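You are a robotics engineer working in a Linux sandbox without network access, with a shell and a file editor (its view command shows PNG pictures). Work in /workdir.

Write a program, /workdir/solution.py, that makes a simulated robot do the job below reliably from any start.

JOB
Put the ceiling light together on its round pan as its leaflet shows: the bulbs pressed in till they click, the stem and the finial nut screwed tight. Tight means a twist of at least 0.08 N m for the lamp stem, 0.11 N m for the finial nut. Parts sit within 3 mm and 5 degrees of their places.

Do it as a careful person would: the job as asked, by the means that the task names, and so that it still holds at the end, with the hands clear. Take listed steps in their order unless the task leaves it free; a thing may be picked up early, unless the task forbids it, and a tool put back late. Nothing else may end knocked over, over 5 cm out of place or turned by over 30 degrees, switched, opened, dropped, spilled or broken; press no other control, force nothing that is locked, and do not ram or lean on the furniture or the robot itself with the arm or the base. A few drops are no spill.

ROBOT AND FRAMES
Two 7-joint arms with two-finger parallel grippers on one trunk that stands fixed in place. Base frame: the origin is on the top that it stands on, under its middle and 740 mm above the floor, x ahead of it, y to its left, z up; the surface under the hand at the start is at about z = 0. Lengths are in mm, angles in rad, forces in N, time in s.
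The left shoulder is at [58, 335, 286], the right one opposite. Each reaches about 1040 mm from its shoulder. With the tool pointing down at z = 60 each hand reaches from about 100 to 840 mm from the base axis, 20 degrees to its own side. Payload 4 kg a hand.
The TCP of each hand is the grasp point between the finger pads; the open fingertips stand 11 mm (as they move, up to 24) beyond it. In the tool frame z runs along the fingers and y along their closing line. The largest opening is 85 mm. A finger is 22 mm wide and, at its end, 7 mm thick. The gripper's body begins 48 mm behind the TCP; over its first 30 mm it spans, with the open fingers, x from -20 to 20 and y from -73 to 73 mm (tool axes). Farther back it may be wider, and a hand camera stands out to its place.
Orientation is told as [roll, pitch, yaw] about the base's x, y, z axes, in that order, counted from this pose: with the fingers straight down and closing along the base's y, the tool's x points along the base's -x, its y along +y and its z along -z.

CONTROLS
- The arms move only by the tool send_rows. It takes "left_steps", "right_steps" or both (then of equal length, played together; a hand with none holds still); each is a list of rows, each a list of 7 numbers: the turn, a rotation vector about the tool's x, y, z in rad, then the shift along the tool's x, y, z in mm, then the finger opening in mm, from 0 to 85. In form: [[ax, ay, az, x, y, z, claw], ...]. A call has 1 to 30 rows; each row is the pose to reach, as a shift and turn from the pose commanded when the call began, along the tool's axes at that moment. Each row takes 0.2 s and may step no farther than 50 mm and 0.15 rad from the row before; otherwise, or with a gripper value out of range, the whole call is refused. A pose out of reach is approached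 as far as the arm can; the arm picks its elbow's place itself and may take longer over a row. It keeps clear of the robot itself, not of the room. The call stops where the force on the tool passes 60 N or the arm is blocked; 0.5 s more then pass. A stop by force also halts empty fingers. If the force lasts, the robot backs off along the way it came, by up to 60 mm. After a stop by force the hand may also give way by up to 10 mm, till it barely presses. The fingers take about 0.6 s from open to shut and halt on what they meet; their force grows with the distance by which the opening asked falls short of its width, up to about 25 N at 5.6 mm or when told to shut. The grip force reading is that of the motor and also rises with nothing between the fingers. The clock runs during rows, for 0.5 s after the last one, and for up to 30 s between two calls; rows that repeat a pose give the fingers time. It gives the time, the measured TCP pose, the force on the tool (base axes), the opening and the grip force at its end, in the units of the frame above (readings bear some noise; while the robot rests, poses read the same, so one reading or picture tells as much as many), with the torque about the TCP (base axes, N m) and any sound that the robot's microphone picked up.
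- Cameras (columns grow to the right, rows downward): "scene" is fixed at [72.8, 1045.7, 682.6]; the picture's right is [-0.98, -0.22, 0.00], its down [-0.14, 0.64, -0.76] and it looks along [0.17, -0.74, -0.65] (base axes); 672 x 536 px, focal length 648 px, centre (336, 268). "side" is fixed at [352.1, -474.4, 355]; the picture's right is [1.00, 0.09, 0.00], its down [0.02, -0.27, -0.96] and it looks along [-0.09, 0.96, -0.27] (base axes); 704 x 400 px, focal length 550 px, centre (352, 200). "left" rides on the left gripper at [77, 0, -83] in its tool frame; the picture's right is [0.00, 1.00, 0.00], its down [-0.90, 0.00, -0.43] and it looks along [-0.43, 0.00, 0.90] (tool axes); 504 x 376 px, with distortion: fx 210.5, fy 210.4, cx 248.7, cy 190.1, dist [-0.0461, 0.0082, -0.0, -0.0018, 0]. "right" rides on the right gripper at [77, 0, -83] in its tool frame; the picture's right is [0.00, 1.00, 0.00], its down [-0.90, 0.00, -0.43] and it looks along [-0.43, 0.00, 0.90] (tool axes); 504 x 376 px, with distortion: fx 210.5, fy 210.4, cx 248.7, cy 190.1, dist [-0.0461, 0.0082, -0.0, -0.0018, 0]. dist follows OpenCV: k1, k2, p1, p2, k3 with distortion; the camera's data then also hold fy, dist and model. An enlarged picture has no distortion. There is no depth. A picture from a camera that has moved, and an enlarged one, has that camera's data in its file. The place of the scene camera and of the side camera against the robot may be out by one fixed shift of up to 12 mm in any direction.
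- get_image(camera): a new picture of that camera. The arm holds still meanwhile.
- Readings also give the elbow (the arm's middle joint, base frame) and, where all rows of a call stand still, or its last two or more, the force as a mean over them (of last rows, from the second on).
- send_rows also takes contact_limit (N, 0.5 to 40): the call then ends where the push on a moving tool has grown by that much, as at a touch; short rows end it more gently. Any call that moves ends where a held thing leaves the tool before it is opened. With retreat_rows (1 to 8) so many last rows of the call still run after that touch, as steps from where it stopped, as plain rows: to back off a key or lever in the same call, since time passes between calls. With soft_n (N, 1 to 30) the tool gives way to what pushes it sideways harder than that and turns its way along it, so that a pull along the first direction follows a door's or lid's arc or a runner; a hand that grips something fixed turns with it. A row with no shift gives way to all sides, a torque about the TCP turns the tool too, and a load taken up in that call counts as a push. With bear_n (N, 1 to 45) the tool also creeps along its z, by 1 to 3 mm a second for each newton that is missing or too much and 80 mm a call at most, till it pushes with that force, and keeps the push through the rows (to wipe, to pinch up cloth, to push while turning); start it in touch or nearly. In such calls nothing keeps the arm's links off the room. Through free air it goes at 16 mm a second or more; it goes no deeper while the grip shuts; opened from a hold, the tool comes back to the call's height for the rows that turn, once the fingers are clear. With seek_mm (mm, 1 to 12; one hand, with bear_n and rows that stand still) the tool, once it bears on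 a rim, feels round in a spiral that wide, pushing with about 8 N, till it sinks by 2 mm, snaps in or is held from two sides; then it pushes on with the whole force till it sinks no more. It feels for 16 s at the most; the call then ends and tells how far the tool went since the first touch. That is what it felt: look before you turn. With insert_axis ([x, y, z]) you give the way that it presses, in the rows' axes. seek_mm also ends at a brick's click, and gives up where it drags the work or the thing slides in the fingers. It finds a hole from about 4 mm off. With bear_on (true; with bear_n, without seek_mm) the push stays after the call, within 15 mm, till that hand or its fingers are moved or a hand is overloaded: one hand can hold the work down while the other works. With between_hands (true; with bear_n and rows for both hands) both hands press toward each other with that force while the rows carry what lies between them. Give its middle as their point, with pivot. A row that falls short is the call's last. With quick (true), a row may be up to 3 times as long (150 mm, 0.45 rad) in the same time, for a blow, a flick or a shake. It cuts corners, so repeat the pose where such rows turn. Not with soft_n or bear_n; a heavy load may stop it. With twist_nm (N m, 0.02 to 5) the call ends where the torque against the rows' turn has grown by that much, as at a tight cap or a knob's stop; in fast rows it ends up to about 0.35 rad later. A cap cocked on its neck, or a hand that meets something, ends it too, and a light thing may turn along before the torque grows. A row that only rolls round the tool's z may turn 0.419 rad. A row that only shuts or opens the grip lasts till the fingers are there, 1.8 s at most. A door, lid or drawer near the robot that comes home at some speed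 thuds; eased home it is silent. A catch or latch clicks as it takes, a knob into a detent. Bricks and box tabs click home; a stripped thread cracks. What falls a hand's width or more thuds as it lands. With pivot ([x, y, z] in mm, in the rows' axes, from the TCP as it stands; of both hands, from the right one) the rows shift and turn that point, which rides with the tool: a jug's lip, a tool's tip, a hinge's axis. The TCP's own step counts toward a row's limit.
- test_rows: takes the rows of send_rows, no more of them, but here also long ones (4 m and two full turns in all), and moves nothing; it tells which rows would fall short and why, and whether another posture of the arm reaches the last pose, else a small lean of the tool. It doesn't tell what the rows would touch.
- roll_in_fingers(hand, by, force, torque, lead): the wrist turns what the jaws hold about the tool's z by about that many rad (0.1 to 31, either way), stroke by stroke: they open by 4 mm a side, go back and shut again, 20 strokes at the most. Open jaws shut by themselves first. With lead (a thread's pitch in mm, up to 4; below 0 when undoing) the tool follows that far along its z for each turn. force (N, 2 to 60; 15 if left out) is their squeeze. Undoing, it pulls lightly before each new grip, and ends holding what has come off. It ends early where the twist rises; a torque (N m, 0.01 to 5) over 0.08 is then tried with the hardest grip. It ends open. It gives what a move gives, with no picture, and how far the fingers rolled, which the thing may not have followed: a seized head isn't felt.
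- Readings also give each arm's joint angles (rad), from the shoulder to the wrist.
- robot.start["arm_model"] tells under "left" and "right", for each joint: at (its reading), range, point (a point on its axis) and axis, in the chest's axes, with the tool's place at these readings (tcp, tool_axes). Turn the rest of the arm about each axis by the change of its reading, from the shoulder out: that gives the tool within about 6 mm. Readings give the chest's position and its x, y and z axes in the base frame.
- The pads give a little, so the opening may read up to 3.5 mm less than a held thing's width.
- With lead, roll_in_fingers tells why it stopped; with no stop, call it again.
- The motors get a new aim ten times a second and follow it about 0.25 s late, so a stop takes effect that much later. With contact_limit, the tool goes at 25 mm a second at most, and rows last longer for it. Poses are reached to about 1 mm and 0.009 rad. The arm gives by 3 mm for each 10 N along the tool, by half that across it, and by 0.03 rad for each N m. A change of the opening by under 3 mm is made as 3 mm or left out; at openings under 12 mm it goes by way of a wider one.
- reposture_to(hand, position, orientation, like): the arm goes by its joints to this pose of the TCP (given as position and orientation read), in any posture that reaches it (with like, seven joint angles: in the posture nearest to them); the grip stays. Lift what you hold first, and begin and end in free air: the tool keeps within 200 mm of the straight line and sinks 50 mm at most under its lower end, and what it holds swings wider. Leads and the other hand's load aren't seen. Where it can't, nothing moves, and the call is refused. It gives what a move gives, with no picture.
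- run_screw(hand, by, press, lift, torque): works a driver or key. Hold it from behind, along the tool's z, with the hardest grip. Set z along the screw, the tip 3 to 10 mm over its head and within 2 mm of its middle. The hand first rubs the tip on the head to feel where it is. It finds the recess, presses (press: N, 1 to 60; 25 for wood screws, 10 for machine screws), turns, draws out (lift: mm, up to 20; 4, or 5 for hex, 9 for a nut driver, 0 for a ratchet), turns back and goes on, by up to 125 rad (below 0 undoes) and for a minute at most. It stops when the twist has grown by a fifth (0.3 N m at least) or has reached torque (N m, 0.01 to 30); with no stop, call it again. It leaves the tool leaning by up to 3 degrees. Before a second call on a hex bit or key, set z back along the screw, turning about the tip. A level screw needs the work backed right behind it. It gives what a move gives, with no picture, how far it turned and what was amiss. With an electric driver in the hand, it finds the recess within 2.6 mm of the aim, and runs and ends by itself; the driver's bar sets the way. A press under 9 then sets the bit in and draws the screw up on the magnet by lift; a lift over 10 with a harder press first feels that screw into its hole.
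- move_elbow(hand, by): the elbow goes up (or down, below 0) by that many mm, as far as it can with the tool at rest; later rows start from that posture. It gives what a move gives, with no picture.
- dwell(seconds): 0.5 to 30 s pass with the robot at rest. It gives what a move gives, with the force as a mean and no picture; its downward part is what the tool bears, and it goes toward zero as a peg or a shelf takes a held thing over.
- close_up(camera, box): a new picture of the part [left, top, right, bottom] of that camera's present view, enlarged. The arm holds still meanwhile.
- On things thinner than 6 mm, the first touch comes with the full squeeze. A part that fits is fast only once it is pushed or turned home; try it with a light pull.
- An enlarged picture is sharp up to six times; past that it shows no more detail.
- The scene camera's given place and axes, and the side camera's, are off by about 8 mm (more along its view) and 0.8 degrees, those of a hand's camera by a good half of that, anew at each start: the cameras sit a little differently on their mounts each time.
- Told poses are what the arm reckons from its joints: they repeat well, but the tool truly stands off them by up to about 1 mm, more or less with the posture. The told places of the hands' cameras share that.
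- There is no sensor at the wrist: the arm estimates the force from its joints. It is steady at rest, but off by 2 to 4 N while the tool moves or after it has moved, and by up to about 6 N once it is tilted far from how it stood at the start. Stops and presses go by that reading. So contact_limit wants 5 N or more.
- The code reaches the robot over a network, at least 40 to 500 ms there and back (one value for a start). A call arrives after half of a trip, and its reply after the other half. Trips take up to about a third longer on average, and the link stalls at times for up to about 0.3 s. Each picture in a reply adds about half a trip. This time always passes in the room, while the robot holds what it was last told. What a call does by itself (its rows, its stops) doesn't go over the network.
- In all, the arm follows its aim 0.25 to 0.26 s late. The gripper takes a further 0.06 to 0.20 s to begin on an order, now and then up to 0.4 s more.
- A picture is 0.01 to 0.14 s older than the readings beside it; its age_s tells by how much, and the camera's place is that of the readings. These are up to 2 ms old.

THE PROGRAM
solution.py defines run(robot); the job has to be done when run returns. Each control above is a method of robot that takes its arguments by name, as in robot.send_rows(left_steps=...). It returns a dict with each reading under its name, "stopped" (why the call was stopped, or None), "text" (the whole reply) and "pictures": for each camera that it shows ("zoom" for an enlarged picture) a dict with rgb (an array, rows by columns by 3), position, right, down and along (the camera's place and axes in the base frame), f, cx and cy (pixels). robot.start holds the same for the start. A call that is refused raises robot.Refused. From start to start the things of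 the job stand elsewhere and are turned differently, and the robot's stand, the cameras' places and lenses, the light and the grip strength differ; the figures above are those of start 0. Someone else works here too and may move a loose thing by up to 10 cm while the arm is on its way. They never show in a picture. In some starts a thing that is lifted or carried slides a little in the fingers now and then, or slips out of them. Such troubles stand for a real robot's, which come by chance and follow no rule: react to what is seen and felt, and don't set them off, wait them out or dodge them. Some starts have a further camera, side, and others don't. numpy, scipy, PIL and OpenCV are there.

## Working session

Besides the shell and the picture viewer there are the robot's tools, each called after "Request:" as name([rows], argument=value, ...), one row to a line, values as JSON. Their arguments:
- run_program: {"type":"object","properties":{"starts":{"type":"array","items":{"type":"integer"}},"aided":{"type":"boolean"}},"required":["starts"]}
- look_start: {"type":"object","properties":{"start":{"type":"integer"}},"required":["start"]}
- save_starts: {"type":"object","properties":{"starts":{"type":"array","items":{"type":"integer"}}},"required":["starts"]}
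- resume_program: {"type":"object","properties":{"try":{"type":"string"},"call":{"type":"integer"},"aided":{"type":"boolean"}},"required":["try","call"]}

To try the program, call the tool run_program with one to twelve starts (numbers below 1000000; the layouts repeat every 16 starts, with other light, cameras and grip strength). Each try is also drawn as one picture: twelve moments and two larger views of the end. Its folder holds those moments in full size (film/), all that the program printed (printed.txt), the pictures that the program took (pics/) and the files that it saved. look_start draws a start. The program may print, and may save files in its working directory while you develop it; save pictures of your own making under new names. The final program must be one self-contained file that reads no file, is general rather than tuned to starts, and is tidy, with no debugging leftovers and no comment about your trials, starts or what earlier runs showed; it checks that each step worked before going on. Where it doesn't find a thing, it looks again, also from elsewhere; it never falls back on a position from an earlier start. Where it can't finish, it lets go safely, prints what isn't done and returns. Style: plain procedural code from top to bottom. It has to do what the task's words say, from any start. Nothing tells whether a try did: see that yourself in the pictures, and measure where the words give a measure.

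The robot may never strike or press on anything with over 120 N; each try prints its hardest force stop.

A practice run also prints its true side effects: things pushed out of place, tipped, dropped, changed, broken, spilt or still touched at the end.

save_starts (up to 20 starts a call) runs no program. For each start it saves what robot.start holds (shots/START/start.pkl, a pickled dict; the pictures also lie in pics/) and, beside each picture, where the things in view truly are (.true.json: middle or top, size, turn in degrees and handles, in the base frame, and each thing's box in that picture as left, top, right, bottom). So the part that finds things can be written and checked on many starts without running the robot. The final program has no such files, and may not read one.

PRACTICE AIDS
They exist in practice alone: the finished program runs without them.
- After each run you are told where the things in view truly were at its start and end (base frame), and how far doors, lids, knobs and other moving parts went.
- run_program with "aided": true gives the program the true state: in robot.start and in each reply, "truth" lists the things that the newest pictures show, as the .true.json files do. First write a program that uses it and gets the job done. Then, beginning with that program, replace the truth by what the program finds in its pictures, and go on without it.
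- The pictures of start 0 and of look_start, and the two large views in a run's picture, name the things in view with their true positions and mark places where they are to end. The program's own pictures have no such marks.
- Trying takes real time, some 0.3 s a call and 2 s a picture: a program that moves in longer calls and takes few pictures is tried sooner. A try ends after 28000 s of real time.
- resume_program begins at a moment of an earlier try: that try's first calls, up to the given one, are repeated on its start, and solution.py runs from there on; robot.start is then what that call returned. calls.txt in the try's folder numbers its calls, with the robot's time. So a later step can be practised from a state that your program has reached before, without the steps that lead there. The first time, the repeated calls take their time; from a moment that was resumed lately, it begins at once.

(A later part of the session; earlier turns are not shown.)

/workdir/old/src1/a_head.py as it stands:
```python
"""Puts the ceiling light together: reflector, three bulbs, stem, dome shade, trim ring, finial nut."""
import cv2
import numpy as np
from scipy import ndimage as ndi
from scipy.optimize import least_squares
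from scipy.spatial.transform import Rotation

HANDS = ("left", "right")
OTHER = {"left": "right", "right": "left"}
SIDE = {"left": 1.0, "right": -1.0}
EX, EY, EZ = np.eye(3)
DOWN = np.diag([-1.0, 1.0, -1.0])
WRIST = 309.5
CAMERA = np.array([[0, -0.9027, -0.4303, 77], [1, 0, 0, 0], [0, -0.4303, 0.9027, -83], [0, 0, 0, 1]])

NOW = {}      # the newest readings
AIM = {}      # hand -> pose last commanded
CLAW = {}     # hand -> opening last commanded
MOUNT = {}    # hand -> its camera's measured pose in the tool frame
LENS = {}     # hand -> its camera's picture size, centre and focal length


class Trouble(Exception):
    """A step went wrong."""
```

```bash
cd /workdir && cat src/a_head.py src/b_motion.py src/c_vision.py
```

```text
"""Puts the ceiling light together: reflector, three bulbs, stem, dome shade, trim ring, finial nut."""
from contextlib import suppress

import cv2
import numpy as np
from scipy.optimize import least_squares
from scipy.spatial import cKDTree
from scipy.spatial.transform import Rotation

HANDS = ("left", "right")
OTHER = {"left": "right", "right": "left"}
SIDE = {"left": 1.0, "right": -1.0}
EX, EY, EZ = np.eye(3)
DOWN = np.diag([-1.0, 1.0, -1.0])
WRIST = 309.5       # from the wrist to the TCP
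SPAN = (246, 727)   # from the shoulder to the wrist
PLAY = 7            # by how much the fingers are opened wider than a part
CAMERA = np.array([[0, -0.9027, -0.4303, 77], [1, 0, 0, 0], [0, -0.4303, 0.9027, -83], [0, 0, 0, 1]])

NOW = {}      # the newest readings
HEARD = []    # the sounds of each call
AIM = {}      # hand -> pose last commanded
CLAW = {}     # hand -> opening last commanded
MOUNT = {}    # hand -> its camera's measured pose in the tool frame
LENS = {}     # hand -> its camera's picture size, centre and focal length
LOAD = {}     # hand -> the part that it holds: kind, pose in the tool frame, width between the pads
LOOSE = []    # the parts that lie about, each with its kind and pose
FITTED = []   # the kinds of the parts that are on the pan, each with its pose in the pan's frame
MISSED = []   # the tool poses at which a part could not be taken
ROOM = {}     # the pan's pose, and the heights of all that is no part of the lamp


class Trouble(Exception):
    """A step went wrong."""


# ---------------------------------------------------------------- geometry

def vec(*values):
    return np.array(values, float)


def norm(v):
    return np.linalg.norm(v, axis=-1)


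def dot(a, b):
    return (a * b).sum(-1)


def unit(v):
    return v / np.maximum(norm(v), 1e-9)[..., None]


def wrap(angle, period=2 * np.pi):
    return (angle + period / 2) % period - period / 2


def heading(v):
    return np.arctan2(v[..., 1], v[..., 0])


def level(angle):
    return vec(np.cos(angle), np.sin(angle), 0)


def turn(rotvec):
    return Rotation.from_rotvec(rotvec).as_matrix()


def rotvec(matrix):
    return Rotation.from_matrix(matrix).as_rotvec()


def swing(a, b):
    """The shortest rotation vector that takes direction a to direction b."""
    axis = np.cross(a, b)
    return unit(axis) * np.arctan2(norm(axis), dot(a, b))[..., None]


def frame(origin, axes=np.eye(3)):
    pose = np.eye(4)
    pose[:3, :3], pose[:3, 3] = axes, origin
    return pose


def apply(pose, points):
    return points @ pose[:3, :3].T + pose[:3, 3]


def inverse(pose):
    return np.linalg.inv(pose)


def shifted(pose, shift):
    return frame(shift) @ pose


def backed(pose, distance):
    return shifted(pose, -distance * pose[:3, 2])


def at_height(pose, z):
    return shifted(pose, EZ * (z - pose[2, 3]))


def pointing_down(position, side, lean=0.0):
    """Tool pose with the camera on the given side (a heading); lean tips the wrist toward that side."""
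    return frame(position, turn(EZ * (side + np.pi)) @ DOWN @ turn(-EY * lean))


# ---------------------------------------------------------------- moving the arms

def shoulder(hand):
    return vec(60, 330 * SIDE[hand], 286)


def told(hand):
    axes = Rotation.from_euler("xyz", NOW[hand + "_orientation"]).as_matrix() @ DOWN
    return frame(NOW[hand + "_position"], axes)


def opening(hand):
    return NOW[hand + "_width"]


def force(hand):
    return vec(*NOW[hand + "_ft_force"])


def take_readings(reply):
    NOW.clear()
    NOW.update(reply)
    HEARD.append(str(reply.get("heard")))
    return reply


def wrist_of(hand, pose):
    return pose[..., :3, 3] - WRIST * pose[..., :3, 2] - shoulder(hand)


def lean_and_twist(hand, pose):
    """The tool's lean from plumb, and its turn from where the camera faces away from the shoulder."""
    lean = swing(-EZ, pose[..., :3, 2])
    side = heading(dot(turn(-lean), pose[..., None, :3, 0]))
    return lean, wrap(side - heading(pose[..., :3, 3] - shoulder(hand)))


def ease(hand, poses):
    """How far the arm is from its limits at each pose: 1 is ample, under 0 is out of reach."""
    wrist, (x, y, z) = wrist_of(hand, poses), poses[:, :3, :3].transpose(2, 0, 1)
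    span, sideways = norm(wrist)[:, None], unit(np.cross(EZ, wrist))
    rise = np.arccos(np.clip((421 ** 2 + span ** 2 - 314 ** 2) / (2 * 421 * span), -1, 1))
    forearm = unit(wrist - 421 * (np.cos(rise) * unit(wrist) + np.sin(rise) * np.cross(unit(wrist), sideways)))
    hinge = np.cross(forearm, z)
    swivel = np.arccos(np.clip(dot(unit(hinge), sideways), -1, 1))
    bend = np.arctan2(norm(hinge), dot(forearm, z))
    roll, twist = np.arctan2(dot(hinge, x), -dot(hinge, y)), lean_and_twist(hand, poses)[1]
    return np.min([(span[:, 0] - SPAN[0]) / 30, (SPAN[1] - span[:, 0]) / 30, (2.0 - swivel) / 0.6, (bend - 0.15) / 0.3,
                   (1.95 - bend) / 0.3, (2.9 - np.max(np.abs([roll, twist, roll - twist]), 0)) / 0.6], 0).clip(-1, 1)


def within_reach(hand, pose):
    """The pose, drawn in or pushed out at its height till the arm can take it."""
    wrist = wrist_of(hand, pose)
    flat, (least, most) = wrist * vec(1, 1, 0), np.sqrt(np.maximum(np.square(SPAN) - wrist[2] ** 2, 0))
    return shifted(pose, unit(flat) * (np.clip(norm(flat), least, most) - norm(flat)))


def straight(a, b, step=45.0):
    """Poses from a to b, one row apart."""
    shift, spin = b[:3, 3] - a[:3, 3], rotvec(b[:3, :3] @ a[:3, :3].T)
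    count = int(max(1, np.ceil(norm(shift) / step), np.ceil(norm(spin) / 0.14)))
    return [frame(a[:3, 3] + shift * k / count, turn(spin * k / count) @ a[:3, :3]) for k in range(1, count + 1)]


def across(hand, a, b):
    """Poses from a to b that keep off the robot's columns and turn the way the wrist can."""
    (lean_a, twist_a), (lean_b, twist_b) = lean_and_twist(hand, a), lean_and_twist(hand, b)
    count = int(2 + max(norm(b[:3, 3] - a[:3, 3]) / 40, (abs(twist_b - twist_a) + norm(lean_b - lean_a)) / 0.13))
    poses = []
    for s in np.arange(1, count + 1) / count:
        position = a[:3, 3] + s * (b[:3, 3] - a[:3, 3])
        for column in (shoulder(hand)[:2], np.zeros(2)):
            ends = [min(260, norm(end[:2, 3] - column)) for end in (a, b)]
            room = min(260, ends[0] + 400 * s, ends[1] + 400 * (1 - s))
            position[:2] = column + unit(position[:2] - column) * max(room, norm(position[:2] - column))
        side = heading(position - shoulder(hand)) + twist_a + s * (twist_b - twist_a)
        poses.append(frame(position, turn(lean_a + s * (lean_b - lean_a)) @ pointing_down(position, side)[:3, :3]))
    return poses


def rows_for(hand, poses):
    steps = [inverse(AIM[hand]) @ pose for pose in poses]
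    return [[*map(float, rotvec(step[:3, :3])), *map(float, step[:3, 3]), float(CLAW[hand])] for step in steps]


def play(robot, hand, poses, **options):
    """Runs the hand through the poses; returns why it stopped early, or None."""
    fine = [AIM[hand]]
    for pose in poses:
        fine += straight(fine[-1], pose, 49.0)
    for first in range(1, len(fine), 30):
        part = fine[first:first + 30]
        reply = take_readings(robot.send_rows(**{hand + "_steps": rows_for(hand, part)}, **options))
        short = next((key for key in reply if "out of reach" in key), None)
        off = inverse(part[-1]) @ told(hand)
        reached = not reply["stopped"] and norm(off[:3, 3]) < 3 and norm(rotvec(off[:3, :3])) < 0.02
        AIM[hand] = part[-1] if reached else told(hand)
        if hand in LOAD and opening(hand) < LOAD[hand]["width"] - 7:
            raise Trouble(f"the {LOAD.pop(hand)['kind']} slipped out of the {hand} hand")
        if reply["stopped"] or short:
            return reply["stopped"] or reply[short]
    return None


def move(robot, hand, *poses):
    """A move through free air."""
    stopped = play(robot, hand, poses)
    if stopped:
        raise Trouble(f"the {hand} arm stopped on its way: {stopped}")


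def feel(robot, hand, goal, limit=6):
    """Goes slowly to the goal or to a touch; returns how far short it is."""
    play(robot, hand, straight(AIM[hand], goal, 3.0), contact_limit=limit)
    return norm(AIM[hand][:3, 3] - goal[:3, 3])


def set_claw(robot, hand, width):
    """Opens or shuts the fingers; a change too small for the gripper is made by way of another opening."""
    if 0.3 < abs(width - CLAW[hand]) < 3.5:
        set_claw(robot, hand, width + PLAY if width < 75 else width - PLAY)
    CLAW[hand] = width
    play(robot, hand, [AIM[hand]] * 2)
    return opening(hand)


def unwind(robot, hand):
    """Turns the upper arm back to the middle of its range, if it can; the tool ends where it was."""
    pose, joints = AIM[hand], NOW[hand + "_joint angles"]
    like = [-SIDE[hand] * heading(pose[:3, 3] - shoulder(hand)), 0.2, 0, joints[3], 0, joints[5],
            -SIDE[hand] * lean_and_twist(hand, pose)[1]]
    angles = Rotation.from_matrix(pose[:3, :3] @ DOWN).as_euler("xyz")
    with suppress(robot.Refused):
        take_readings(robot.reposture_to(hand=hand, position=pose[:3, 3].tolist(), orientation=angles.tolist(),
                                         like=[float(angle) for angle in like]))

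# ---------------------------------------------------------------- pictures

def project(view, points):
    seen = apply(inverse(view["camera"]), points)
    return view["centre"] + view["f"] * seen[..., :2] / np.maximum(seen[..., 2:], 1.0)


def sample(image, pixels):
    """The image's values at the pixels, 0 outside it."""
    flat = np.clip(pixels, -9, 9999).reshape(-1, 2).astype(np.float32)
    grid = np.resize(flat, (len(flat) // 1024 + 1, 1024, 2))
    values = cv2.remap(image, grid, None, cv2.INTER_LINEAR).reshape(-1, *image.shape[2:])
    return values[:len(flat)].reshape(pixels.shape[:-1] + image.shape[2:])


def inside(view, pixels, border=2):
    return ((pixels > border) & (pixels < vec(*view["colour"].shape[1::-1]) - 1 - border)).all(-1)


def as_view(picture, hand):
    """A picture with its true camera pose, and the tool's pose as it was taken."""
    left, _, right = np.linalg.svd(np.array([picture["right"], picture["down"], picture["along"]]).T)
    tool = frame(picture["position"], left @ right) @ inverse(CAMERA)
    colour = cv2.GaussianBlur(picture["rgb"].astype(np.float32), (0, 0), 0.8)
    return {"hand": hand, "tool": tool, "camera": tool @ MOUNT[hand], "colour": colour,
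            "f": picture["f"], "centre": vec(picture["cx"], picture["cy"]) - 0.5}


def picture_of(robot, hand, box):
    """An enlarged picture; it tells the tool's pose more exactly than the readings do."""
    view = as_view(robot.close_up(camera=hand, box=[float(edge) for edge in box])["pictures"]["zoom"], hand)
    AIM[hand] = view["tool"]
    return view


def look(robot, hand, point, span):
    """An enlarged picture that shows about span mm around the point."""
    seen = apply(inverse(told(hand) @ MOUNT[hand]), point)
    flat, size, f = seen[:2] / max(seen[2], 1), LENS[hand]["size"], LENS[hand]["f"]
    half = size / 2 * np.clip(f * span / max(seen[2], 1) / size[1], 1 / 6, 1)
    middle = np.clip(LENS[hand]["centre"] + f * flat * (1 - 0.04 * min(flat @ flat, 2)), half, size - half)
    return picture_of(robot, hand, [*(middle - half), *(middle + half)])


# ---------------------------------------------------------------- fitting outlines to pictures
# An outline is an array of rows: a point on an edge, and the edge's direction there.

def line(a, b, count=6):
    s = (np.arange(count)[:, None] + 0.5) / count
    a, b = vec(*a), vec(*b)
    return np.hstack([a + s * (b - a), np.tile(unit(b - a), (count, 1))])


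def circle(radius, z, count=36):
    a = np.arange(count) * 2 * np.pi / count
    zero = np.zeros(count)
    return np.column_stack([radius * np.cos(a), radius * np.sin(a), zero + z, -np.sin(a), np.cos(a), zero])


def rectangle(centre, length, width, count=5):
    corners = vec(*centre) + np.array([[1, 1, 0], [-1, 1, 0], [-1, -1, 0], [1, -1, 0]]) * vec(length, width, 0) / 2
    sides = zip(corners, np.roll(corners, -1, 0))
    return np.vstack([line(0.92 * a + 0.08 * b, 0.08 * a + 0.92 * b, count) for a, b in sides])


def placed(pose, outline):
    return np.hstack([apply(pose, outline[:, :3]), outline[:, 3:] @ pose[:3, :3].T])


def traced(view, outline):
    """The outline's pixels and the directions across it."""
    pixels = project(view, outline[..., :3])
    along = unit(project(view, outline[..., :3] + 0.1 * outline[..., 3:]) - pixels)
    return pixels, along[..., ::-1] * vec(-1, 1)


def edge_directions(colour):
    """Per pixel, the edge's direction as a doubled angle; sharp edges count alike whatever their contrast."""
    gx, gy = (cv2.Sobel(np.sqrt(colour + 4), cv2.CV_32F, *order) / 4 for order in ((1, 0), (0, 1)))
    xx, yy, xy = (cv2.transform(product, np.full((1, 3), 1 / 3)) for product in (gx * gx, gy * gy, gx * gy))
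    return np.dstack([xx - yy, 2 * xy]) / (xx + yy + 0.04)[..., None]


def edge_score(view, outlines, blur):
    """For each outline, the number of its points that agree with the picture's edges."""
    if ("edges", blur) not in view:
        view["edges", blur] = cv2.GaussianBlur(edge_directions(view["colour"]), (0, 0), blur) * max(1.0, 0.6 * blur)
    pixels, normal = traced(view, outlines)
    field = sample(view["edges", blur], pixels)
    agreement = field[..., 0] * (normal[..., 0] ** 2 - normal[..., 1] ** 2) + field[..., 1] * 2 * normal.prod(-1)
    return np.minimum(agreement, 1.0).sum(-1)


def steps(limit, step):
    return np.arange(-limit, limit + step / 2, step)


def grid(*axes):
    return np.stack(np.meshgrid(*axes, indexing="ij"), -1).reshape(-1, len(axes))


def seen_outline(outline_of, pose, view):
    return placed(pose, outline_of(apply(inverse(pose), view["camera"][:3, 3])))


def search_part(views, outline_of, poses, shifts, blur=2.0):
    """The best of the poses at the best of the shifts (on the base's axes), and its score."""
    parts = np.array_split(np.hstack([shifts, 0 * shifts])[:, None], len(shifts) // 1500 + 1)
    scores = np.zeros((len(poses), len(shifts)))
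    for row, pose in zip(scores, poses):
        visible = 0
        for view in views:
            outline = seen_outline(outline_of, pose, view)
            outline = outline[inside(view, project(view, outline[:, :3]))]
            row += np.concatenate([edge_score(view, outline + part, blur) for part in parts])
            visible += len(outline)
        row /= max(visible, 30)
    which, where = np.unravel_index(scores.argmax(), scores.shape)
    return shifted(poses[which], shifts[where]), scores.max()


def nearest_edges(view, outline, reach):
    """For each point of the outline, the clearest edge within reach (pixels) across it."""
    pixels, normal = traced(view, outline)
    offsets = steps(reach + 1, 0.5)
    across_edge = pixels[:, None] + offsets[:, None] * normal[:, None]
    along = (normal[:, ::-1] * vec(-1, 1))[:, None]
    profile = sum(sample(view["colour"], across_edge + k * along) for k in (-2, -1, 0, 1, 2)) / 5
    slope = norm(profile[:, 2:] - profile[:, :-2]) / np.sqrt(3)
    low, mid, high = slope[:, :-2], slope[:, 1:-1], slope[:, 2:]
    peaks = np.sqrt(mid) * (mid >= low) * (mid >= high) * np.exp(-0.5 * (offsets[2:-2] / reach) ** 2)
    at = np.arange(len(pixels)), peaks.argmax(1)
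    offset = offsets[2:-2][at[1]] + 0.25 * (low[at] - high[at]) / np.minimum(low[at] - 2 * mid[at] + high[at], -1e-6)
    found = (peaks[at] > 0.9) & inside(view, across_edge[:, 0]) & inside(view, across_edge[:, -1])
    return pixels + offset[:, None] * normal, normal, found * np.minimum(1.0, mid[at] / 4)


def fit_part(views, outline_of, pose, about, shift, spin, reaches=(8, 5, 3, 2)):
    """The pose near the given one that lays the outline on the pictures' edges, and the share that then lies on one.
    Shift and spin tell how far it is likely to be off, on the axes of the frame `about`."""
    spread, best = np.maximum(vec(*shift, *spin), 1e-5), np.zeros(6)

    def motion(x):
        return about @ frame(x[:3], turn(x[3:])) @ inverse(about)

    for reach in reaches:
        outlines = [seen_outline(outline_of, motion(best) @ pose, view) for view in views]
        edges = [nearest_edges(view, outline, reach) for view, outline in zip(views, outlines)]
        weight, undo = np.concatenate([edge[2] for edge in edges]), inverse(motion(best))

        def gaps(x):
            step = motion(x) @ undo
            return np.concatenate([((project(view, apply(step, outline[:, :3])) - pixels) * normal).sum(1)
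                                   for view, outline, (pixels, normal, _) in zip(views, outlines, edges)])

        best = least_squares(lambda x: np.append(gaps(x) * weight, x / spread), best,
                             loss="cauchy", f_scale=reach / 4, x_scale=spread, max_nfev=12).x
    return motion(best) @ pose, np.mean((abs(gaps(best)) < 1.0) & (weight > 0.2))
```

```bash
cd /workdir && cat src/d_calib.py src/e_parts.py src/f_survey.py
```

```text
# ---------------------------------------------------------------- the hand cameras' true mounts

def gripper_outline():
    """Edges of the open pads and of the palm, in the tool frame."""
    edges = []
    for s in (1, -1):
        edges += [line((-10.8, s * 42.84, -24), (-10.8, s * 42.84, 3), 12),
                  line((-6, s * 42.84, 11.2), (6, s * 42.84, 11.2), 6),
                  line((11.36, s * 44.33, -25), (11.36, s * 44.33, 5), 12),
                  line((11.36, s * 49.4, -25), (11.36, s * 49.4, 5), 12),
                  line((11.36, s * 45.3, -26.48), (11.36, s * 49, -26.48), 4),
                  line((10, s * 45.3, 9.59), (10, s * 48.8, 9.59), 4),
                  line((10.93, s * 8.5, -48.8), (10.93, s * 14.7, -48.8), 8),
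                  line((10.93, s * 15.39, -49.3), (10.93, s * 15.39, -51.1), 5),
                  line((10.93, s * 7.07, -49.01), (10.93, s * 0.8, -50.7), 8)]
    return np.vstack(edges)


def gripper_pictures(robot, hand):
    centre, f = LENS[hand]["centre"], LENS[hand]["f"]
    boxes = [(-0.85, 0.05, -0.08, 0.62), (0.06, 0.05, 0.83, 0.62), (-0.4, 0.31, 0.37, 0.88)]
    return [picture_of(robot, hand, np.tile(centre, 2) + f * vec(*box)) for box in boxes]


def measure_mount(hand, views):
    """Sets MOUNT from pictures of the hand's own open fingers; tells whether they fitted."""
    edges, views, pose = gripper_outline(), [dict(view, camera=CAMERA) for view in views], np.eye(4)
    for step, count, blur in ((1.5, 10, 5.0), (0.5, 4, 2.5)):
        pose = search_part(views, lambda eye: edges, [pose], grid(*[steps(count * step, step)] * 3), blur)[0]
    pose, share = fit_part(views, lambda eye: edges, pose, CAMERA, (5, 5, 5), (0.01, 0.01, 0.01), (8, 6, 4, 3, 2))
    MOUNT[hand] = inverse(pose) @ CAMERA
    return share > 0.22


# ---------------------------------------------------------------- the parts' shapes
# A part's frame has its z along the part's axis and its origin at the lower end. A profile lists heights and radii.

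SOCKETS = [43.1 * level(np.radians(120 * k - 90)) for k in range(3)]
SOCKET_TOP = 29.7
BULB = [(10.8, 10.5), *((53.5 + 7.3 * np.sin(a), 10.5 * np.cos(a)) for a in np.linspace(0, np.pi / 2, 21))]
STEM = [(0, 7.6), (13.8, 7.6), (13.8, 5.95), (61, 5.95), (61, 10.7), (85, 10.7), (85, 3.95), (122.5, 3.95), (122.5, 3), (124.2, 3)]
FINIAL = [(0, 11.4), (11, 11.4), (11, 12.9), (23.6, 12.9), (24.55, 9.9), (28.6, 4.27), (33.25, 5.7), (39.1, 1)]
RING = [(0, 21.1), (7, 21.1)]
PAN = [(0, 100), (19.7, 96.3), (19.7, 56), (SOCKET_TOP, 56)]
REFLECTOR = [(0, 74.45), (2, 74.45), (2, 14.5), (40, 14.5)]
DOME = [(0, 88), (20, 87.6), (40, 85.2), (55, 81), (70, 73), (80, 63.4), (90, 46), (98, 19.6), (117.8, 19.6)]


def flanks(profile, eye, step):
    """Both sides of a turned shape as the eye sees them."""
    edges = [np.zeros((0, 6))]
    for low, high in zip(np.array(profile), np.array(profile[1:])):
        if high[0] > low[0]:
            count = int(np.ceil(norm(high - low) / step))
            h, r = (low + (np.arange(count)[:, None] + 0.5) / count * (high - low)).T
            slope = (high[1] - low[1]) / (high[0] - low[0])
            cosine = (r - slope * (h - eye[2])) / max(norm(eye[:2]), 1e-6)
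            h, r, half = h[abs(cosine) < 1], r[abs(cosine) < 1], np.arccos(cosine[abs(cosine) < 1])
            for a in (heading(eye) + half, heading(eye) - half):
                points = np.column_stack([r * np.cos(a), r * np.sin(a), h])
                outward = np.column_stack([np.cos(a), np.sin(a), 0 * a - slope])
                edges.append(np.hstack([points, unit(np.cross(outward, points - eye))]))
    return np.vstack(edges)


def unhidden(edges, profile, eye):
    """The points of the edges that the turned shape doesn't hide from the eye."""
    outline = np.vstack(edges)
    rays = outline[:, None, :3] + unit(eye - outline[:, :3])[:, None] * np.geomspace(0.6, 150, 32)[:, None]
    radii = np.interp(rays[..., 2], *np.transpose(profile), left=0, right=0)
    return outline[(norm(rays[..., :2]) > radii - 0.2).all(1)]


def slots_outline(eye):
    return np.vstack([rectangle(socket + SOCKET_TOP * EZ, 14.7, 5.53) for socket in SOCKETS] + [circle(96.3, 19.7, 60)])


def pan_outline(eye):
    return np.vstack([rectangle(socket + SOCKET_TOP * EZ, 21.14, 17.11) for socket in SOCKETS] + [slots_outline(eye)])


def reflector_outline(eye):
    holes = [rectangle(socket + 2 * EZ, 22.84, 18.81) for socket in SOCKETS]
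    return np.vstack([circle(74.45, 2, 60), circle(14.5, 40, 20), circle(10.7, 40, 20), *holes])


def blade_outline(eye):
    """The edges of a bulb's chamfered blade on those of its faces that are turned to the eye."""
    corners = np.array([[1, 1], [-1, 1], [-1, -1], [1, -1]]) / 2
    tiers = np.array([np.column_stack([corners * size, np.full(4, z)])
                      for size, z in (((11.8, 2.35), 0), ((13.9, 4.75), 2.9), ((13.9, 4.75), 10.8))])
    after = np.roll(tiers, -1, 1)
    front = (np.cross(after - tiers, np.roll(tiers, -1, 0) - tiers) * (eye - tiers)).sum(-1) > 0
    edges = []
    for k in range(4):
        edges += [(tiers[0, k], after[0, k], 7 - 5 * (k % 2), front[0, k] or eye[2] < 0),
                  (tiers[2, k], after[2, k], 5 - 3 * (k % 2), front[1, k]),
                  *((tiers[j, k], tiers[j + 1, k], 3 + 2 * j, front[j, k] or front[j, k - 1]) for j in (0, 1))]
    return np.vstack([line(a, b, count * int(seen)) for a, b, count, seen in edges])


def bulb_outline(eye):
    return unhidden([flanks(BULB, eye, 2), circle(10.5, 10.8, 24), circle(10.5, 26.3, 24), blade_outline(eye)], BULB, eye)


def stem_outline(eye):
    """From near by, the sides of the hexagon and of the knurl are left out: they change as the stem turns."""
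    sides = [STEM] if norm(eye) > 300 else [STEM[2:4], STEM[6:8]]
    rims = [circle(STEM[k][1], STEM[k][0], count) for k, count in ((0, 16), (2, 16), (5, 30), (6, 12), (9, 16))]
    return unhidden([flanks(side, eye, 3) for side in sides] + rims, STEM, eye)


def finial_outline(eye):
    sides = [FINIAL] if norm(eye) > 250 else [FINIAL[:2], FINIAL[5:]]
    rims = [circle(FINIAL[k][1], FINIAL[k][0], count) for k, count in ((0, 40), (3, 24), (4, 16), (6, 20))]
    return unhidden([flanks(side, eye, 1.2) for side in sides] + rims, FINIAL, eye)


def ring_outline(eye):
    return unhidden([circle(21.1, 0), circle(21.1, 7), circle(4.77, 7, 16)], RING, eye)


def dome_outline(eye):
    return unhidden([circle(19.6, 117.8), circle(5.54, 117.8, 20), circle(88, 0)], DOME, eye)


def leaflet_outline(eye):
    """The sloping sides of a leaflet on its stand, whose origin is the middle of its foot."""
    return np.vstack([line((0, y, 0), (110, y, 190), 30) for y in (-210, 210)] + [line((0, -210, 0), (0, 210, 0), 20)])


# Per kind: its outline and profile, and the least score of a find; gripped upright, its width and how far down the tips go.
PARTS = {"pan": dict(outline=pan_outline, profile=PAN, score=0.36),
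         "reflector": dict(outline=reflector_outline, profile=REFLECTOR, score=0.4, width=29, floor=23.5),
         "dome": dict(outline=dome_outline, profile=DOME, score=0.45, width=39, floor=100),
         "stem": dict(outline=stem_outline, profile=STEM, score=0.3, width=22.5, floor=62),
         "bulb": dict(outline=bulb_outline, profile=[(0, 7), (10.8, 7), *BULB], score=0.3, width=21, floor=34),
         "finial": dict(outline=finial_outline, profile=FINIAL, score=0.33, width=26, floor=11.5),
         "ring": dict(outline=ring_outline, profile=RING, score=0.33, width=42, floor=1)}

# Per kind, heights in the pan's frame: where it comes to rest when set down, where it may first touch something, and
# where it waits while the camera looks at the lamp, how far aside; and how far above its seat the hand has to reach.
SEATS = {"reflector": dict(z=8, entry=30, look=100, aside=140, rise=45),
         "bulb": dict(z=18.8, entry=30, look=62, aside=0, rise=45),
         "stem": dict(z=20, entry=48, look=75, aside=0, rise=55),
         "dome": dict(z=8, entry=48, look=165, aside=210, rise=145),
         "ring": dict(z=126, entry=141, look=185, aside=0, rise=45),
         "finial": dict(z=139, entry=141, look=175, aside=0, rise=36)}


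def length_of(kind):
    return PARTS[kind]["profile"][-1][0]


def radius_of(kind):
    return max(radius for _, radius in PARTS[kind]["profile"])


def middle(kind, pose):
    return apply(pose, length_of(kind) / 2 * EZ)


def surface(profile, step):
    """Points all over a turned shape."""
    corners = np.array([(profile[0][0], 0), *profile, (profile[-1][0], 0)], float)
    rings = np.vstack([np.linspace(a, b, int(norm(b - a) / step) + 2) for a, b in zip(corners, corners[1:])])
    return np.vstack([circle(r, h, int(6.3 * r / step) + 4)[:, :3] for h, r in rings])


def lying(position, toward):
    """The pose of a part that lies with its axis along the heading."""
    return frame(position, np.array([np.cross(EZ, level(toward)), EZ, level(toward)]).T)


def standing(position, yaw=0.0):
    return frame(position, turn(EZ * yaw))


def rolled(pose, angle):
    return pose @ frame(np.zeros(3), turn(EZ * angle))


def tip_of(width):
    """How far the fingertips stand beyond the TCP."""
    return 24.2 - 13 * ((width / 2 - 5) / 37.5) ** 2


# ---------------------------------------------------------------- finding things on the table
# The plan is a grid of cells on the table: its rows run along x, its columns along y.

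CELL = 2.0
CORNER = np.array([-100.0, -960.0])
PLAN = (460, 1000)


def plan_to_pixels(view, z):
    cells = [[0, CELL, CORNER[0]], [CELL, 0, CORNER[1]], [0, 0, z], [0, 0, 1]]
    lens = [[view["f"], 0, view["centre"][0]], [0, view["f"], view["centre"][1]], [0, 0, 1]]
    return lens @ inverse(view["camera"])[:3] @ cells


def on_plan(view, image, z):
    return cv2.warpPerspective(image, plan_to_pixels(view, z), PLAN[::-1], flags=cv2.WARP_INVERSE_MAP | cv2.INTER_LINEAR)


def cells_of(points):
    cells = np.clip(np.rint((points[..., :2] - CORNER) / CELL).astype(int), 0, np.array(PLAN) - 1)
    return cells[..., 0], cells[..., 1]


def mean_plan(views, z, layer_of):
    """The mean over the views of layer_of(the view's colours and tints as they fall on the plan at height z)."""
    total, count = 0, np.zeros(PLAN, np.float32)
    for view in views:
        seen = cv2.erode(on_plan(view, np.ones(view["colour"].shape[:2], np.uint8), z), np.ones((5, 5)))
        total = total + np.atleast_3d(layer_of(view)) * seen[..., None]
        count += seen
    return total / np.maximum(count, 1)[..., None]


def add_tints(views):
    """Tells of each pixel how much lighter, warmer and greener than the table it is."""
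    for hand in {view["hand"] for view in views}:
        own = [view for view in views if view["hand"] == hand]
        logs = np.log(np.vstack([view["colour"][::6, ::6].reshape(-1, 3) for view in own]) + 4)
        table = np.median(logs[logs.mean(1) > np.quantile(logs.mean(1), 0.4)], 0)
        for view in own:
            view["tint"] = cv2.transform(np.log(view["colour"] + 4) - table,
                                         np.array([[1 / 3, 1 / 3, 1 / 3], [1, 0, -1], [-0.6, 1, -0.4]]))


def edge_plan(views, z):
    return mean_plan(views, z, lambda view: edge_directions(on_plan(view, view["colour"], z)))


def match_plan(edges, outline):
    """Per cell, how well the plan's edges agree with a level outline about it."""
    half = np.ceil(abs(outline[:, :2]).max(0) / CELL).astype(int) + 4
    kernel = np.zeros((*(2 * half + 1), 2), np.float32)
    angle = 2 * np.arctan2(-outline[:, 4], outline[:, 3])
    np.add.at(kernel, tuple((np.rint(outline[:, :2] / CELL).astype(int) + half).T), np.stack([np.cos(angle), np.sin(angle)], 1))
    kernel = cv2.GaussianBlur(kernel, (0, 0), 0.8) / len(outline)
    return sum(cv2.filter2D(edges[..., k], -1, kernel[..., k], borderType=cv2.BORDER_CONSTANT) for k in (0, 1))


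def blob_plan(layer, radius):
    """Per cell, how much a round patch about it stands out from its surroundings."""
    return cv2.GaussianBlur(layer, (0, 0), 0.6 * radius / CELL) - cv2.GaussianBlur(layer, (0, 0), 1.8 * radius / CELL)


def peaks(score, count, gap):
    """The places of the highest scores, a gap apart."""
    score, places = score.copy(), []
    for _ in range(count):
        row, column = np.unravel_index(score.argmax(), PLAN)
        places.append(vec(*(CORNER + CELL * vec(row, column)), 0))
        cv2.circle(score, (int(column), int(row)), int(gap / CELL), float(score.min()), -1)
    return places


def views_of(views, point, count=6):
    """The views that show the point, the nearest first."""
    showing = [view for view in views if inside(view, project(view, point), 12)]
    return sorted(showing, key=lambda view: norm(view["camera"][:3, 3] - point))[:count]


def all_round(count):
    return np.arange(count) * 2 * np.pi / count


def hints(kind, views):
    """Per cell, a sign of a part of that kind; and the ways in which it may rest with that sign at the origin."""
    if kind == "bulb":
        tint = mean_plan(views, 12, lambda view: np.clip(on_plan(view, view["tint"], 12), -0.8, 0.8))
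        return blob_plan(0.5 * tint[..., 0] + tint[..., 1] + 3 * tint[..., 2], 12), \
            [lying(10.5 * EZ, a) @ frame(-43 * EZ) for a in all_round(24)]
    if kind == "finial":
        tint = mean_plan(views, 12, lambda view: np.clip(on_plan(view, view["tint"], 12), -1.2, 0))
        return blob_plan(-tint[..., 0], 14), [lying(12.6 * EZ, a) @ frame(-15 * EZ) for a in all_round(24)] + [np.eye(4)]
    z, radius, foot, turns = {"pan": (19.7, 96.3, 0, 90), "reflector": (2, 74.45, 0, 72), "dome": (118, 19.6, 0, 1),
                              "ring": (7, 21.1, 0, 1), "stem": (91, 10.7, 6, 1)}[kind]
    return match_plan(edge_plan(views, z), circle(radius, 0, 400)), [standing(foot * EZ, a) for a in all_round(turns)]


def right_colour(kind, pose, views):
    """Bulbs are pale yellow, the stem is steel, the ring and the nut are dark bronze."""
    radius, z, low, high = {"bulb": (4, 43, (-0.3, -1, 0), (9, 0.7, 1)), "stem": (3, 68, (-9, -1, -1), (9, 0.5, 0.08)),
                            "finial": (5, 14, (-9, 0.03, -1), (-0.25, 0.55, 0.08)),
                            "ring": (17, 7, (-9, 0.03, -1), (-0.25, 0.55, 0.08))}.get(kind, (0, 0, -9, 9))
    spots = apply(pose, circle(radius, z, 12)[:, :3])
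    tint = np.median(np.vstack([sample(view["tint"], project(view, spots)) for view in views]), 0)
    return ((low < tint) & (tint < high)).all()


def find(kind, views, allowed):
    """Poses where a part of that kind seems to rest, each with a score, the likeliest first."""
    signs, poses = hints(kind, views)
    outline_of, found = lamp_outline if kind == "pan" else PARTS[kind]["outline"], []
    for place in peaks(np.where(allowed, signs, signs.min()), 3 if len(poses) > 30 else 10, 20):
        near = views_of(views, place + poses[0][2, 3] * EZ + (kind in ("dome", "stem")) * 80 * EZ)
        if near:
            pose, _ = search_part(near, outline_of, [shifted(pose, place) for pose in poses],
                                  grid(steps(4, 2), steps(4, 2), [0, 4, 8]), 2.0)
            upright = pose[2, 2] > 0.7
            about = frame(pose[:3, 3]) if upright else pose @ frame(25 * EZ)
            spin = (0, 0, 0.05) if upright else (0.1, 0.1, 0)
            pose, _ = fit_part(near, outline_of, pose, about, (3, 3, 3), spin, (4, 3, 2))
            if right_colour(kind, pose, near):
                found.append(search_part(near, outline_of, [pose], np.zeros((1, 3)), 1.0))
    return sorted(found, key=lambda item: -item[1])


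def find_leaflets(views):
    edges, yaws, found = edge_plan(views, 0), steps(0.12, 0.015), []
    foot = line((0, -210, 0), (0, 210, 0), 400)
    scores = np.array([match_plan(edges, placed(standing(np.zeros(3), yaw), foot)) for yaw in yaws])
    for place in peaks(scores.max(0), 16, 60):
        pose = standing(place, yaws[scores[(slice(None), *cells_of(place))].argmax()])
        near = [view for view in views if inside(view, project(view, placed(pose, foot)[::20, :3])).any()]
        found.append(search_part(near, leaflet_outline, [pose], grid(steps(4, 2), steps(60, 2), [0]) @ pose[:3, :3].T, 1.5))
    return [pose for pose, score in found
            if score > 0.57 and all(score >= rival or norm(pose[:3, 3] - other[:3, 3]) > 300 for other, rival in found)]
```

```bash
cd /workdir && cat src/g_world.py src/h_plan.py
```

```text
# ---------------------------------------------------------------- the map of the table

def seen_of(solids, occluders, eye):
    """The edges of the solids (kind, pose) that neither they nor the occluders hide from the eye."""
    edges = np.vstack([placed(pose, PARTS[kind]["outline"](apply(inverse(pose), eye))) for kind, pose in solids])
    for kind, pose in occluders:
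        edges = placed(pose, unhidden([placed(inverse(pose), edges)], PARTS[kind]["profile"], apply(inverse(pose), eye)))
    return edges


def lamp_outline(eye):
    return seen_of([("pan", np.eye(4))] + FITTED, FITTED, eye)


def part_points(kind, pose):
    return apply(pose, surface(PARTS[kind]["profile"], 1.5))


def lamp_points():
    return [part_points(kind, ROOM["pan"] @ seat) for kind, seat in [("pan", np.eye(4))] + FITTED]


def leaflet_points(pose):
    points = grid(np.arange(0, 195, 1.5), steps(212, 1.5), [0.0])
    points[:, 2] = np.minimum(265, 5 + 1.755 * points[:, 0])
    return apply(pose, points)


def trunk_points():
    column = surface([(0, 50), (240, 50)], 1.9)
    return [column + shoulder(hand) * vec(1, 1, 0) for hand in HANDS] + [column]


def raised(heights, solids):
    heights = heights.copy()
    for points in solids:
        np.maximum.at(heights, cells_of(points), points[:, 2])
    return cv2.morphologyEx(heights, cv2.MORPH_CLOSE, np.ones((2, 2)))


def swollen(heights, margin):
    return cv2.dilate(heights, cv2.getStructuringElement(cv2.MORPH_ELLIPSE, [2 * round(margin / CELL) + 1] * 2))


def heights_without(thing=None):
    """The height of what stands on each cell."""
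    if "pan" not in ROOM:
        return np.zeros(PLAN, np.float32)
    return raised(ROOM["clutter"], lamp_points() + [part_points(*other.values()) for other in LOOSE if other is not thing])


def clutter_heights(views, known):
    """Heights of what looks unlike the table from every side and is none of the known solids."""
    for view in views:
        tint, unknown = view["tint"], np.ones(view["colour"].shape[:2], np.uint8)
        for points in known:
            pixels = np.clip(project(view, points[::len(points) // 2000 + 1]), -9999, 9999)
            cv2.fillConvexPoly(unknown, cv2.convexHull(pixels.astype(np.int32)), 0)
        sharp = cv2.morphologyEx(tint[..., 0], cv2.MORPH_GRADIENT, np.ones((3, 3))) > 0.25
        odd = ((norm(tint[..., 1:] * vec(1, 2)) > 0.25) | (tint[..., 0] < -0.85) | sharp).astype(np.uint8)
        odd, unknown = cv2.morphologyEx(odd, cv2.MORPH_CLOSE, np.ones((9, 9))), cv2.erode(unknown, np.ones((11, 11)))
        view["odd"] = np.dstack([odd * unknown, unknown]).astype(np.float32)
    levels, slices = (2, 8, 14, 20, 27, 35, 45, 60, 80, 100), []
    for z in levels[:-1]:
        odd, unknown = mean_plan(views, z, lambda view: on_plan(view, view["odd"], z)).transpose(2, 0, 1)
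        slices.append(odd > 0.85 * unknown + 0.02)
    heights, labels = np.zeros(PLAN, np.float32), cv2.connectedComponents(slices[0].astype(np.uint8))[1]
    for solid, top in zip(np.logical_and.accumulate(slices), levels[1:]):
        narrowed = cv2.erode((slices[0] & ~solid).astype(np.uint8), np.ones((4, 4)))    # a thing ends where it narrows
        heights[solid & ~np.isin(labels, labels[narrowed > 0])] = top
    lightness = mean_plan(views, 0, lambda view: on_plan(view, view["tint"][..., 0], 0))[100:300, :, 0]
    heights[:, np.quantile(lightness, 0.7, axis=0) < -0.5] = 8                          # beyond the table's edge
    return cv2.erode(heights, np.ones((3, 3)))


def best_finds(kind, views, count, allowed):
    """Up to count good finds of that kind that don't overlap."""
    poses = []
    for pose, score in find(kind, views, allowed):
        if score > PARTS[kind]["score"] and all(norm(middle(kind, pose) - middle(kind, other)) > 19 for other in poses):
            poses.append(pose)
    return poses[:count]


def find_pan(views):
    poses = best_finds("pan", views, 1, np.ones(PLAN, bool))
    if not poses:
        raise Trouble("the pan wasn't seen")
    ROOM["pan"] = poses[0]


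def map_table(views, wanted):
    """Finds the pan, the wanted parts and whatever else is in the way."""
    find_pan(views)
    fixed, LOOSE[:] = trunk_points() + [leaflet_points(pose) for pose in find_leaflets(views)], []
    for kind in sorted(set(wanted), key=list(PARTS).index):
        taken = [part_points(*thing.values()) for thing in LOOSE if (kind, thing["kind"]) != ("ring", "bulb")]
        allowed = raised(np.zeros(PLAN, np.float32), fixed + taken + lamp_points()[1:]) < (4 if kind == "ring" else 15)
        LOOSE.extend({"kind": kind, "pose": pose} for pose in best_finds(kind, views, wanted.count(kind), allowed))
    known = fixed + lamp_points() + [part_points(*thing.values()) for thing in LOOSE]
    ROOM["clutter"] = raised(clutter_heights(views, known), fixed)


# ---------------------------------------------------------------- choosing hands, grips and ways

LEANS = (0, 0.12, -0.12, 0.25, -0.25, 0.42, -0.42, 0.62, -0.62)
SCREWED = ("stem", "finial")
# Per kind that may lie: its axis's height then, and the places along it for the pads, each with the width there.
LYING = {"bulb": dict(rest=10.5, anchors={21: 21, 32: 21, 44: 21, 54: 21}),
         "finial": dict(rest=12.6, anchors={-2: 23, 12: 26}),
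         "stem": dict(rest=9.5, anchors={46: 12})}


def hand_points(width):
    """Points on the gripper, its camera and the wrist, in the tool frame."""
    w, t, points = width / 2, tip_of(width), []
    for low, high in (((-6, w, t - 3), (6, w + 7, t)), ((-11, w, t - 37), (11, w + 7, t - 3)), ((-8, w, t - 42), (8, w + 13, t - 7)),
                      ((-14, w, t - 56), (14, w + 31, t - 42)), ((-20, 0, -100), (20, 70, -52)), ((-38, 0, -200), (38, 38, -100)),
                      ((-57, 0, -122), (-32, 15, -84)), ((62, 0, -116), (98, 15, -84)), ((35, 0, -175), (78, 48, -135)),
                      ((-50, 0, -360), (50, 50, -200))):
        counts = (vec(*high) - low) / (7 + (t - high[2]) / 8)
        points.append(grid(*[np.linspace(a, b, int(count) + 2) for a, b, count in zip(low, high, counts)]))
    points = np.vstack(points)
    return np.vstack([points, points * vec(1, -1, 1)])


def overlap(heights, poses, points, margins=0):
    """For each pose, how deep the points (lowered by their margins) reach into the heights."""
    spots = points @ poses[:, :3, :3].transpose(0, 2, 1) + poses[:, None, :3, 3]
    return (heights[cells_of(spots)] + margins - spots[..., 2]).max(1)


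def strain(hand, poses, rise=45):
    """The cost of each pose for the arm, with a straight way down to it from that much higher."""
    least = np.minimum(ease(hand, poses), ease(hand, shifted(poses, rise * EZ)))
    return np.where(least >= 0, 1.5 * (1 - least) ** 2, np.inf) + 0.05 * abs(lean_and_twist(hand, poses)[1])


def cost(hand, poses, widths, heights, rise=45):
    """The cost of each pose for the arm and for the room that the opened hand has there."""
    flat, widths = poses.reshape(-1, 4, 4), np.broadcast_to(widths, poses.shape[:-2]).ravel()
    total, tight, loose = strain(hand, flat, rise), swollen(heights, 2), swollen(heights, 8)
    for width in np.unique(widths):
        points = hand_points(width + PLAY)
        margins = np.clip(-points[:, 2] / 5, 0, 14)
        for some in np.array_split(np.flatnonzero(np.isfinite(total) & (widths == width)), len(total) // 2000 + 1):
            deep, near = overlap(tight, flat[some], points, margins / 3), overlap(loose, flat[some], points, margins)
            total[some] += np.where(deep > 0, 8 + deep / 2, 0) + np.clip(near / 10, 0, 1.2)
    return total.reshape(poses.shape[:-2])


def is_lying(pose):
    return abs(pose[2, 2]) < 0.6


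def levelled(pose):
    """The pose; if the part lies, rolled so that its x is level."""
    return rolled(pose, np.arctan2(-pose[2, 0], pose[2, 1])) if is_lying(pose) else pose


def upright_grips(kind):
    """Tool poses in the part's frame for a grip along its axis, what each costs, and the width gripped."""
    grips, part = [], PARTS[kind]
    for lean, side in grid(LEANS[:1 if kind in SCREWED else None], all_round(24)):
        x = np.clip(18 * lean, -7, 7)
        tips = pointing_down((part["floor"] + (11 - abs(x)) * abs(np.sin(lean))) * EZ, side, lean)
        grips.append((tips @ frame(-vec(x, 0, tip_of(part["width"]))), 2.5 * abs(lean), part["width"]))
    return map(np.array, zip(*grips))


def lying_grips(kind):
    """The same for a lying part, across it or end to end; the first grip is the one for handing it over."""
    grips, part, length = [], LYING[kind], length_of(kind)
    holds = [(anchor, side, width, 0) for anchor, width in part["anchors"].items() for side in (np.pi, 0)]
    holds += [(length / 2, side, length, 1) for side in (np.pi / 2, -np.pi / 2) if length < 70]
    for anchor, side, width, extra in holds:
        for lean in LEANS:
            tips = pointing_down(vec(anchor, 0, 1.7 - part["rest"] + 9 * abs(np.sin(lean))), side, lean)
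            grips.append((inverse(lying(np.zeros(3), 0)) @ backed(tips, tip_of(width)), extra + 2.5 * abs(lean), width))
    return map(np.array, zip(*grips))


def seats(kind):
    """The poses in the pan's frame where the part may go."""
    z = SEATS[kind]["z"] * EZ
    if kind == "bulb":
        free = [socket for socket in SOCKETS if all(norm(socket[:2] - seat[:2, 3]) > 9 for _, seat in FITTED)]
        return np.array([standing(socket + z, yaw) for socket in free for yaw in all_round(2)])
    return np.array([standing(z, yaw) for yaw in all_round(1 if kind == "reflector" else 24)])


def seat_costs(hand, kind, grips, heights):
    """For each seat and each grip, the cost of putting the part there."""
    rise = SEATS[kind]["rise"]
    return cost(hand, ROOM["pan"] @ seats(kind)[:, None] @ grips, PARTS[kind]["width"], heights, rise)


def free_spots(kind, pose, heights):
    """Poses in which the part can be put down on bare table."""
    room = cv2.distanceTransform((heights < 1).astype(np.uint8), cv2.DIST_L2, 5) * CELL
    places = grid(np.arange(180.0, 480, 10), steps(420, 10), [0])
    spare = room[cells_of(places)] - max(radius_of(kind), length_of(kind) / 2 * is_lying(pose))
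    best = [np.argmax(np.where(abs(places[:, 1] - y) < 50, np.minimum(spare, 45) - abs(places[:, 0] - 330) / 20, -99))
            for y in steps(400, 100)]
    places = [places[k] for k in best if spare[k] > 12]
    if is_lying(pose):
        return [backed(lying(place + LYING[kind]["rest"] * EZ, a), length_of(kind) / 2) for place in places for a in all_round(12)]
    return [standing(place, a) for place in places + [pose[:3, 3]] * int(pose[2, 3] < 3) for a in all_round(12)]


def plan(thing):
    """The cost, hand, grip and width for taking the part, and the spot to put it first if it can't be fitted from there."""
    kind, pose, heights = thing["kind"], thing["pose"], heights_without(thing)
    grips, extra, widths = upright_grips(kind)
    onward = np.array([seat_costs(hand, kind, grips, heights).min(0) + extra for hand in HANDS])
    if is_lying(pose):
        (grips, extra, widths), pose = lying_grips(kind), levelled(pose)
        onward = np.where(np.arange(len(grips)) == 0, onward.min(1)[::-1, None], np.inf)
    here = np.array([cost(hand, pose @ grips, widths, heights) for hand in HANDS])
    for missed in MISSED:
        offsets = inverse(missed) @ pose @ grips
        here += 4 * ((norm(offsets[:, :3, 3]) < 15) & (abs(offsets[:, 1, 1]) > 0.9))
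    total, spots = [here + onward], []
    if total[0].min() > 2:
        spots = free_spots(kind, pose, heights)
    if spots:
        there = np.array([cost(hand, np.array(spots)[:, None] @ grips, widths, heights) for hand in HANDS]).transpose(1, 0, 2)
        total += list(2.5 + here + extra + there + (there + onward).min((1, 2), keepdims=True))
    way, hand, grip = np.unravel_index(np.argmin(total), np.shape(total))
    return np.min(total), HANDS[hand], grips[grip], widths[grip], ([None] + spots)[way]
```

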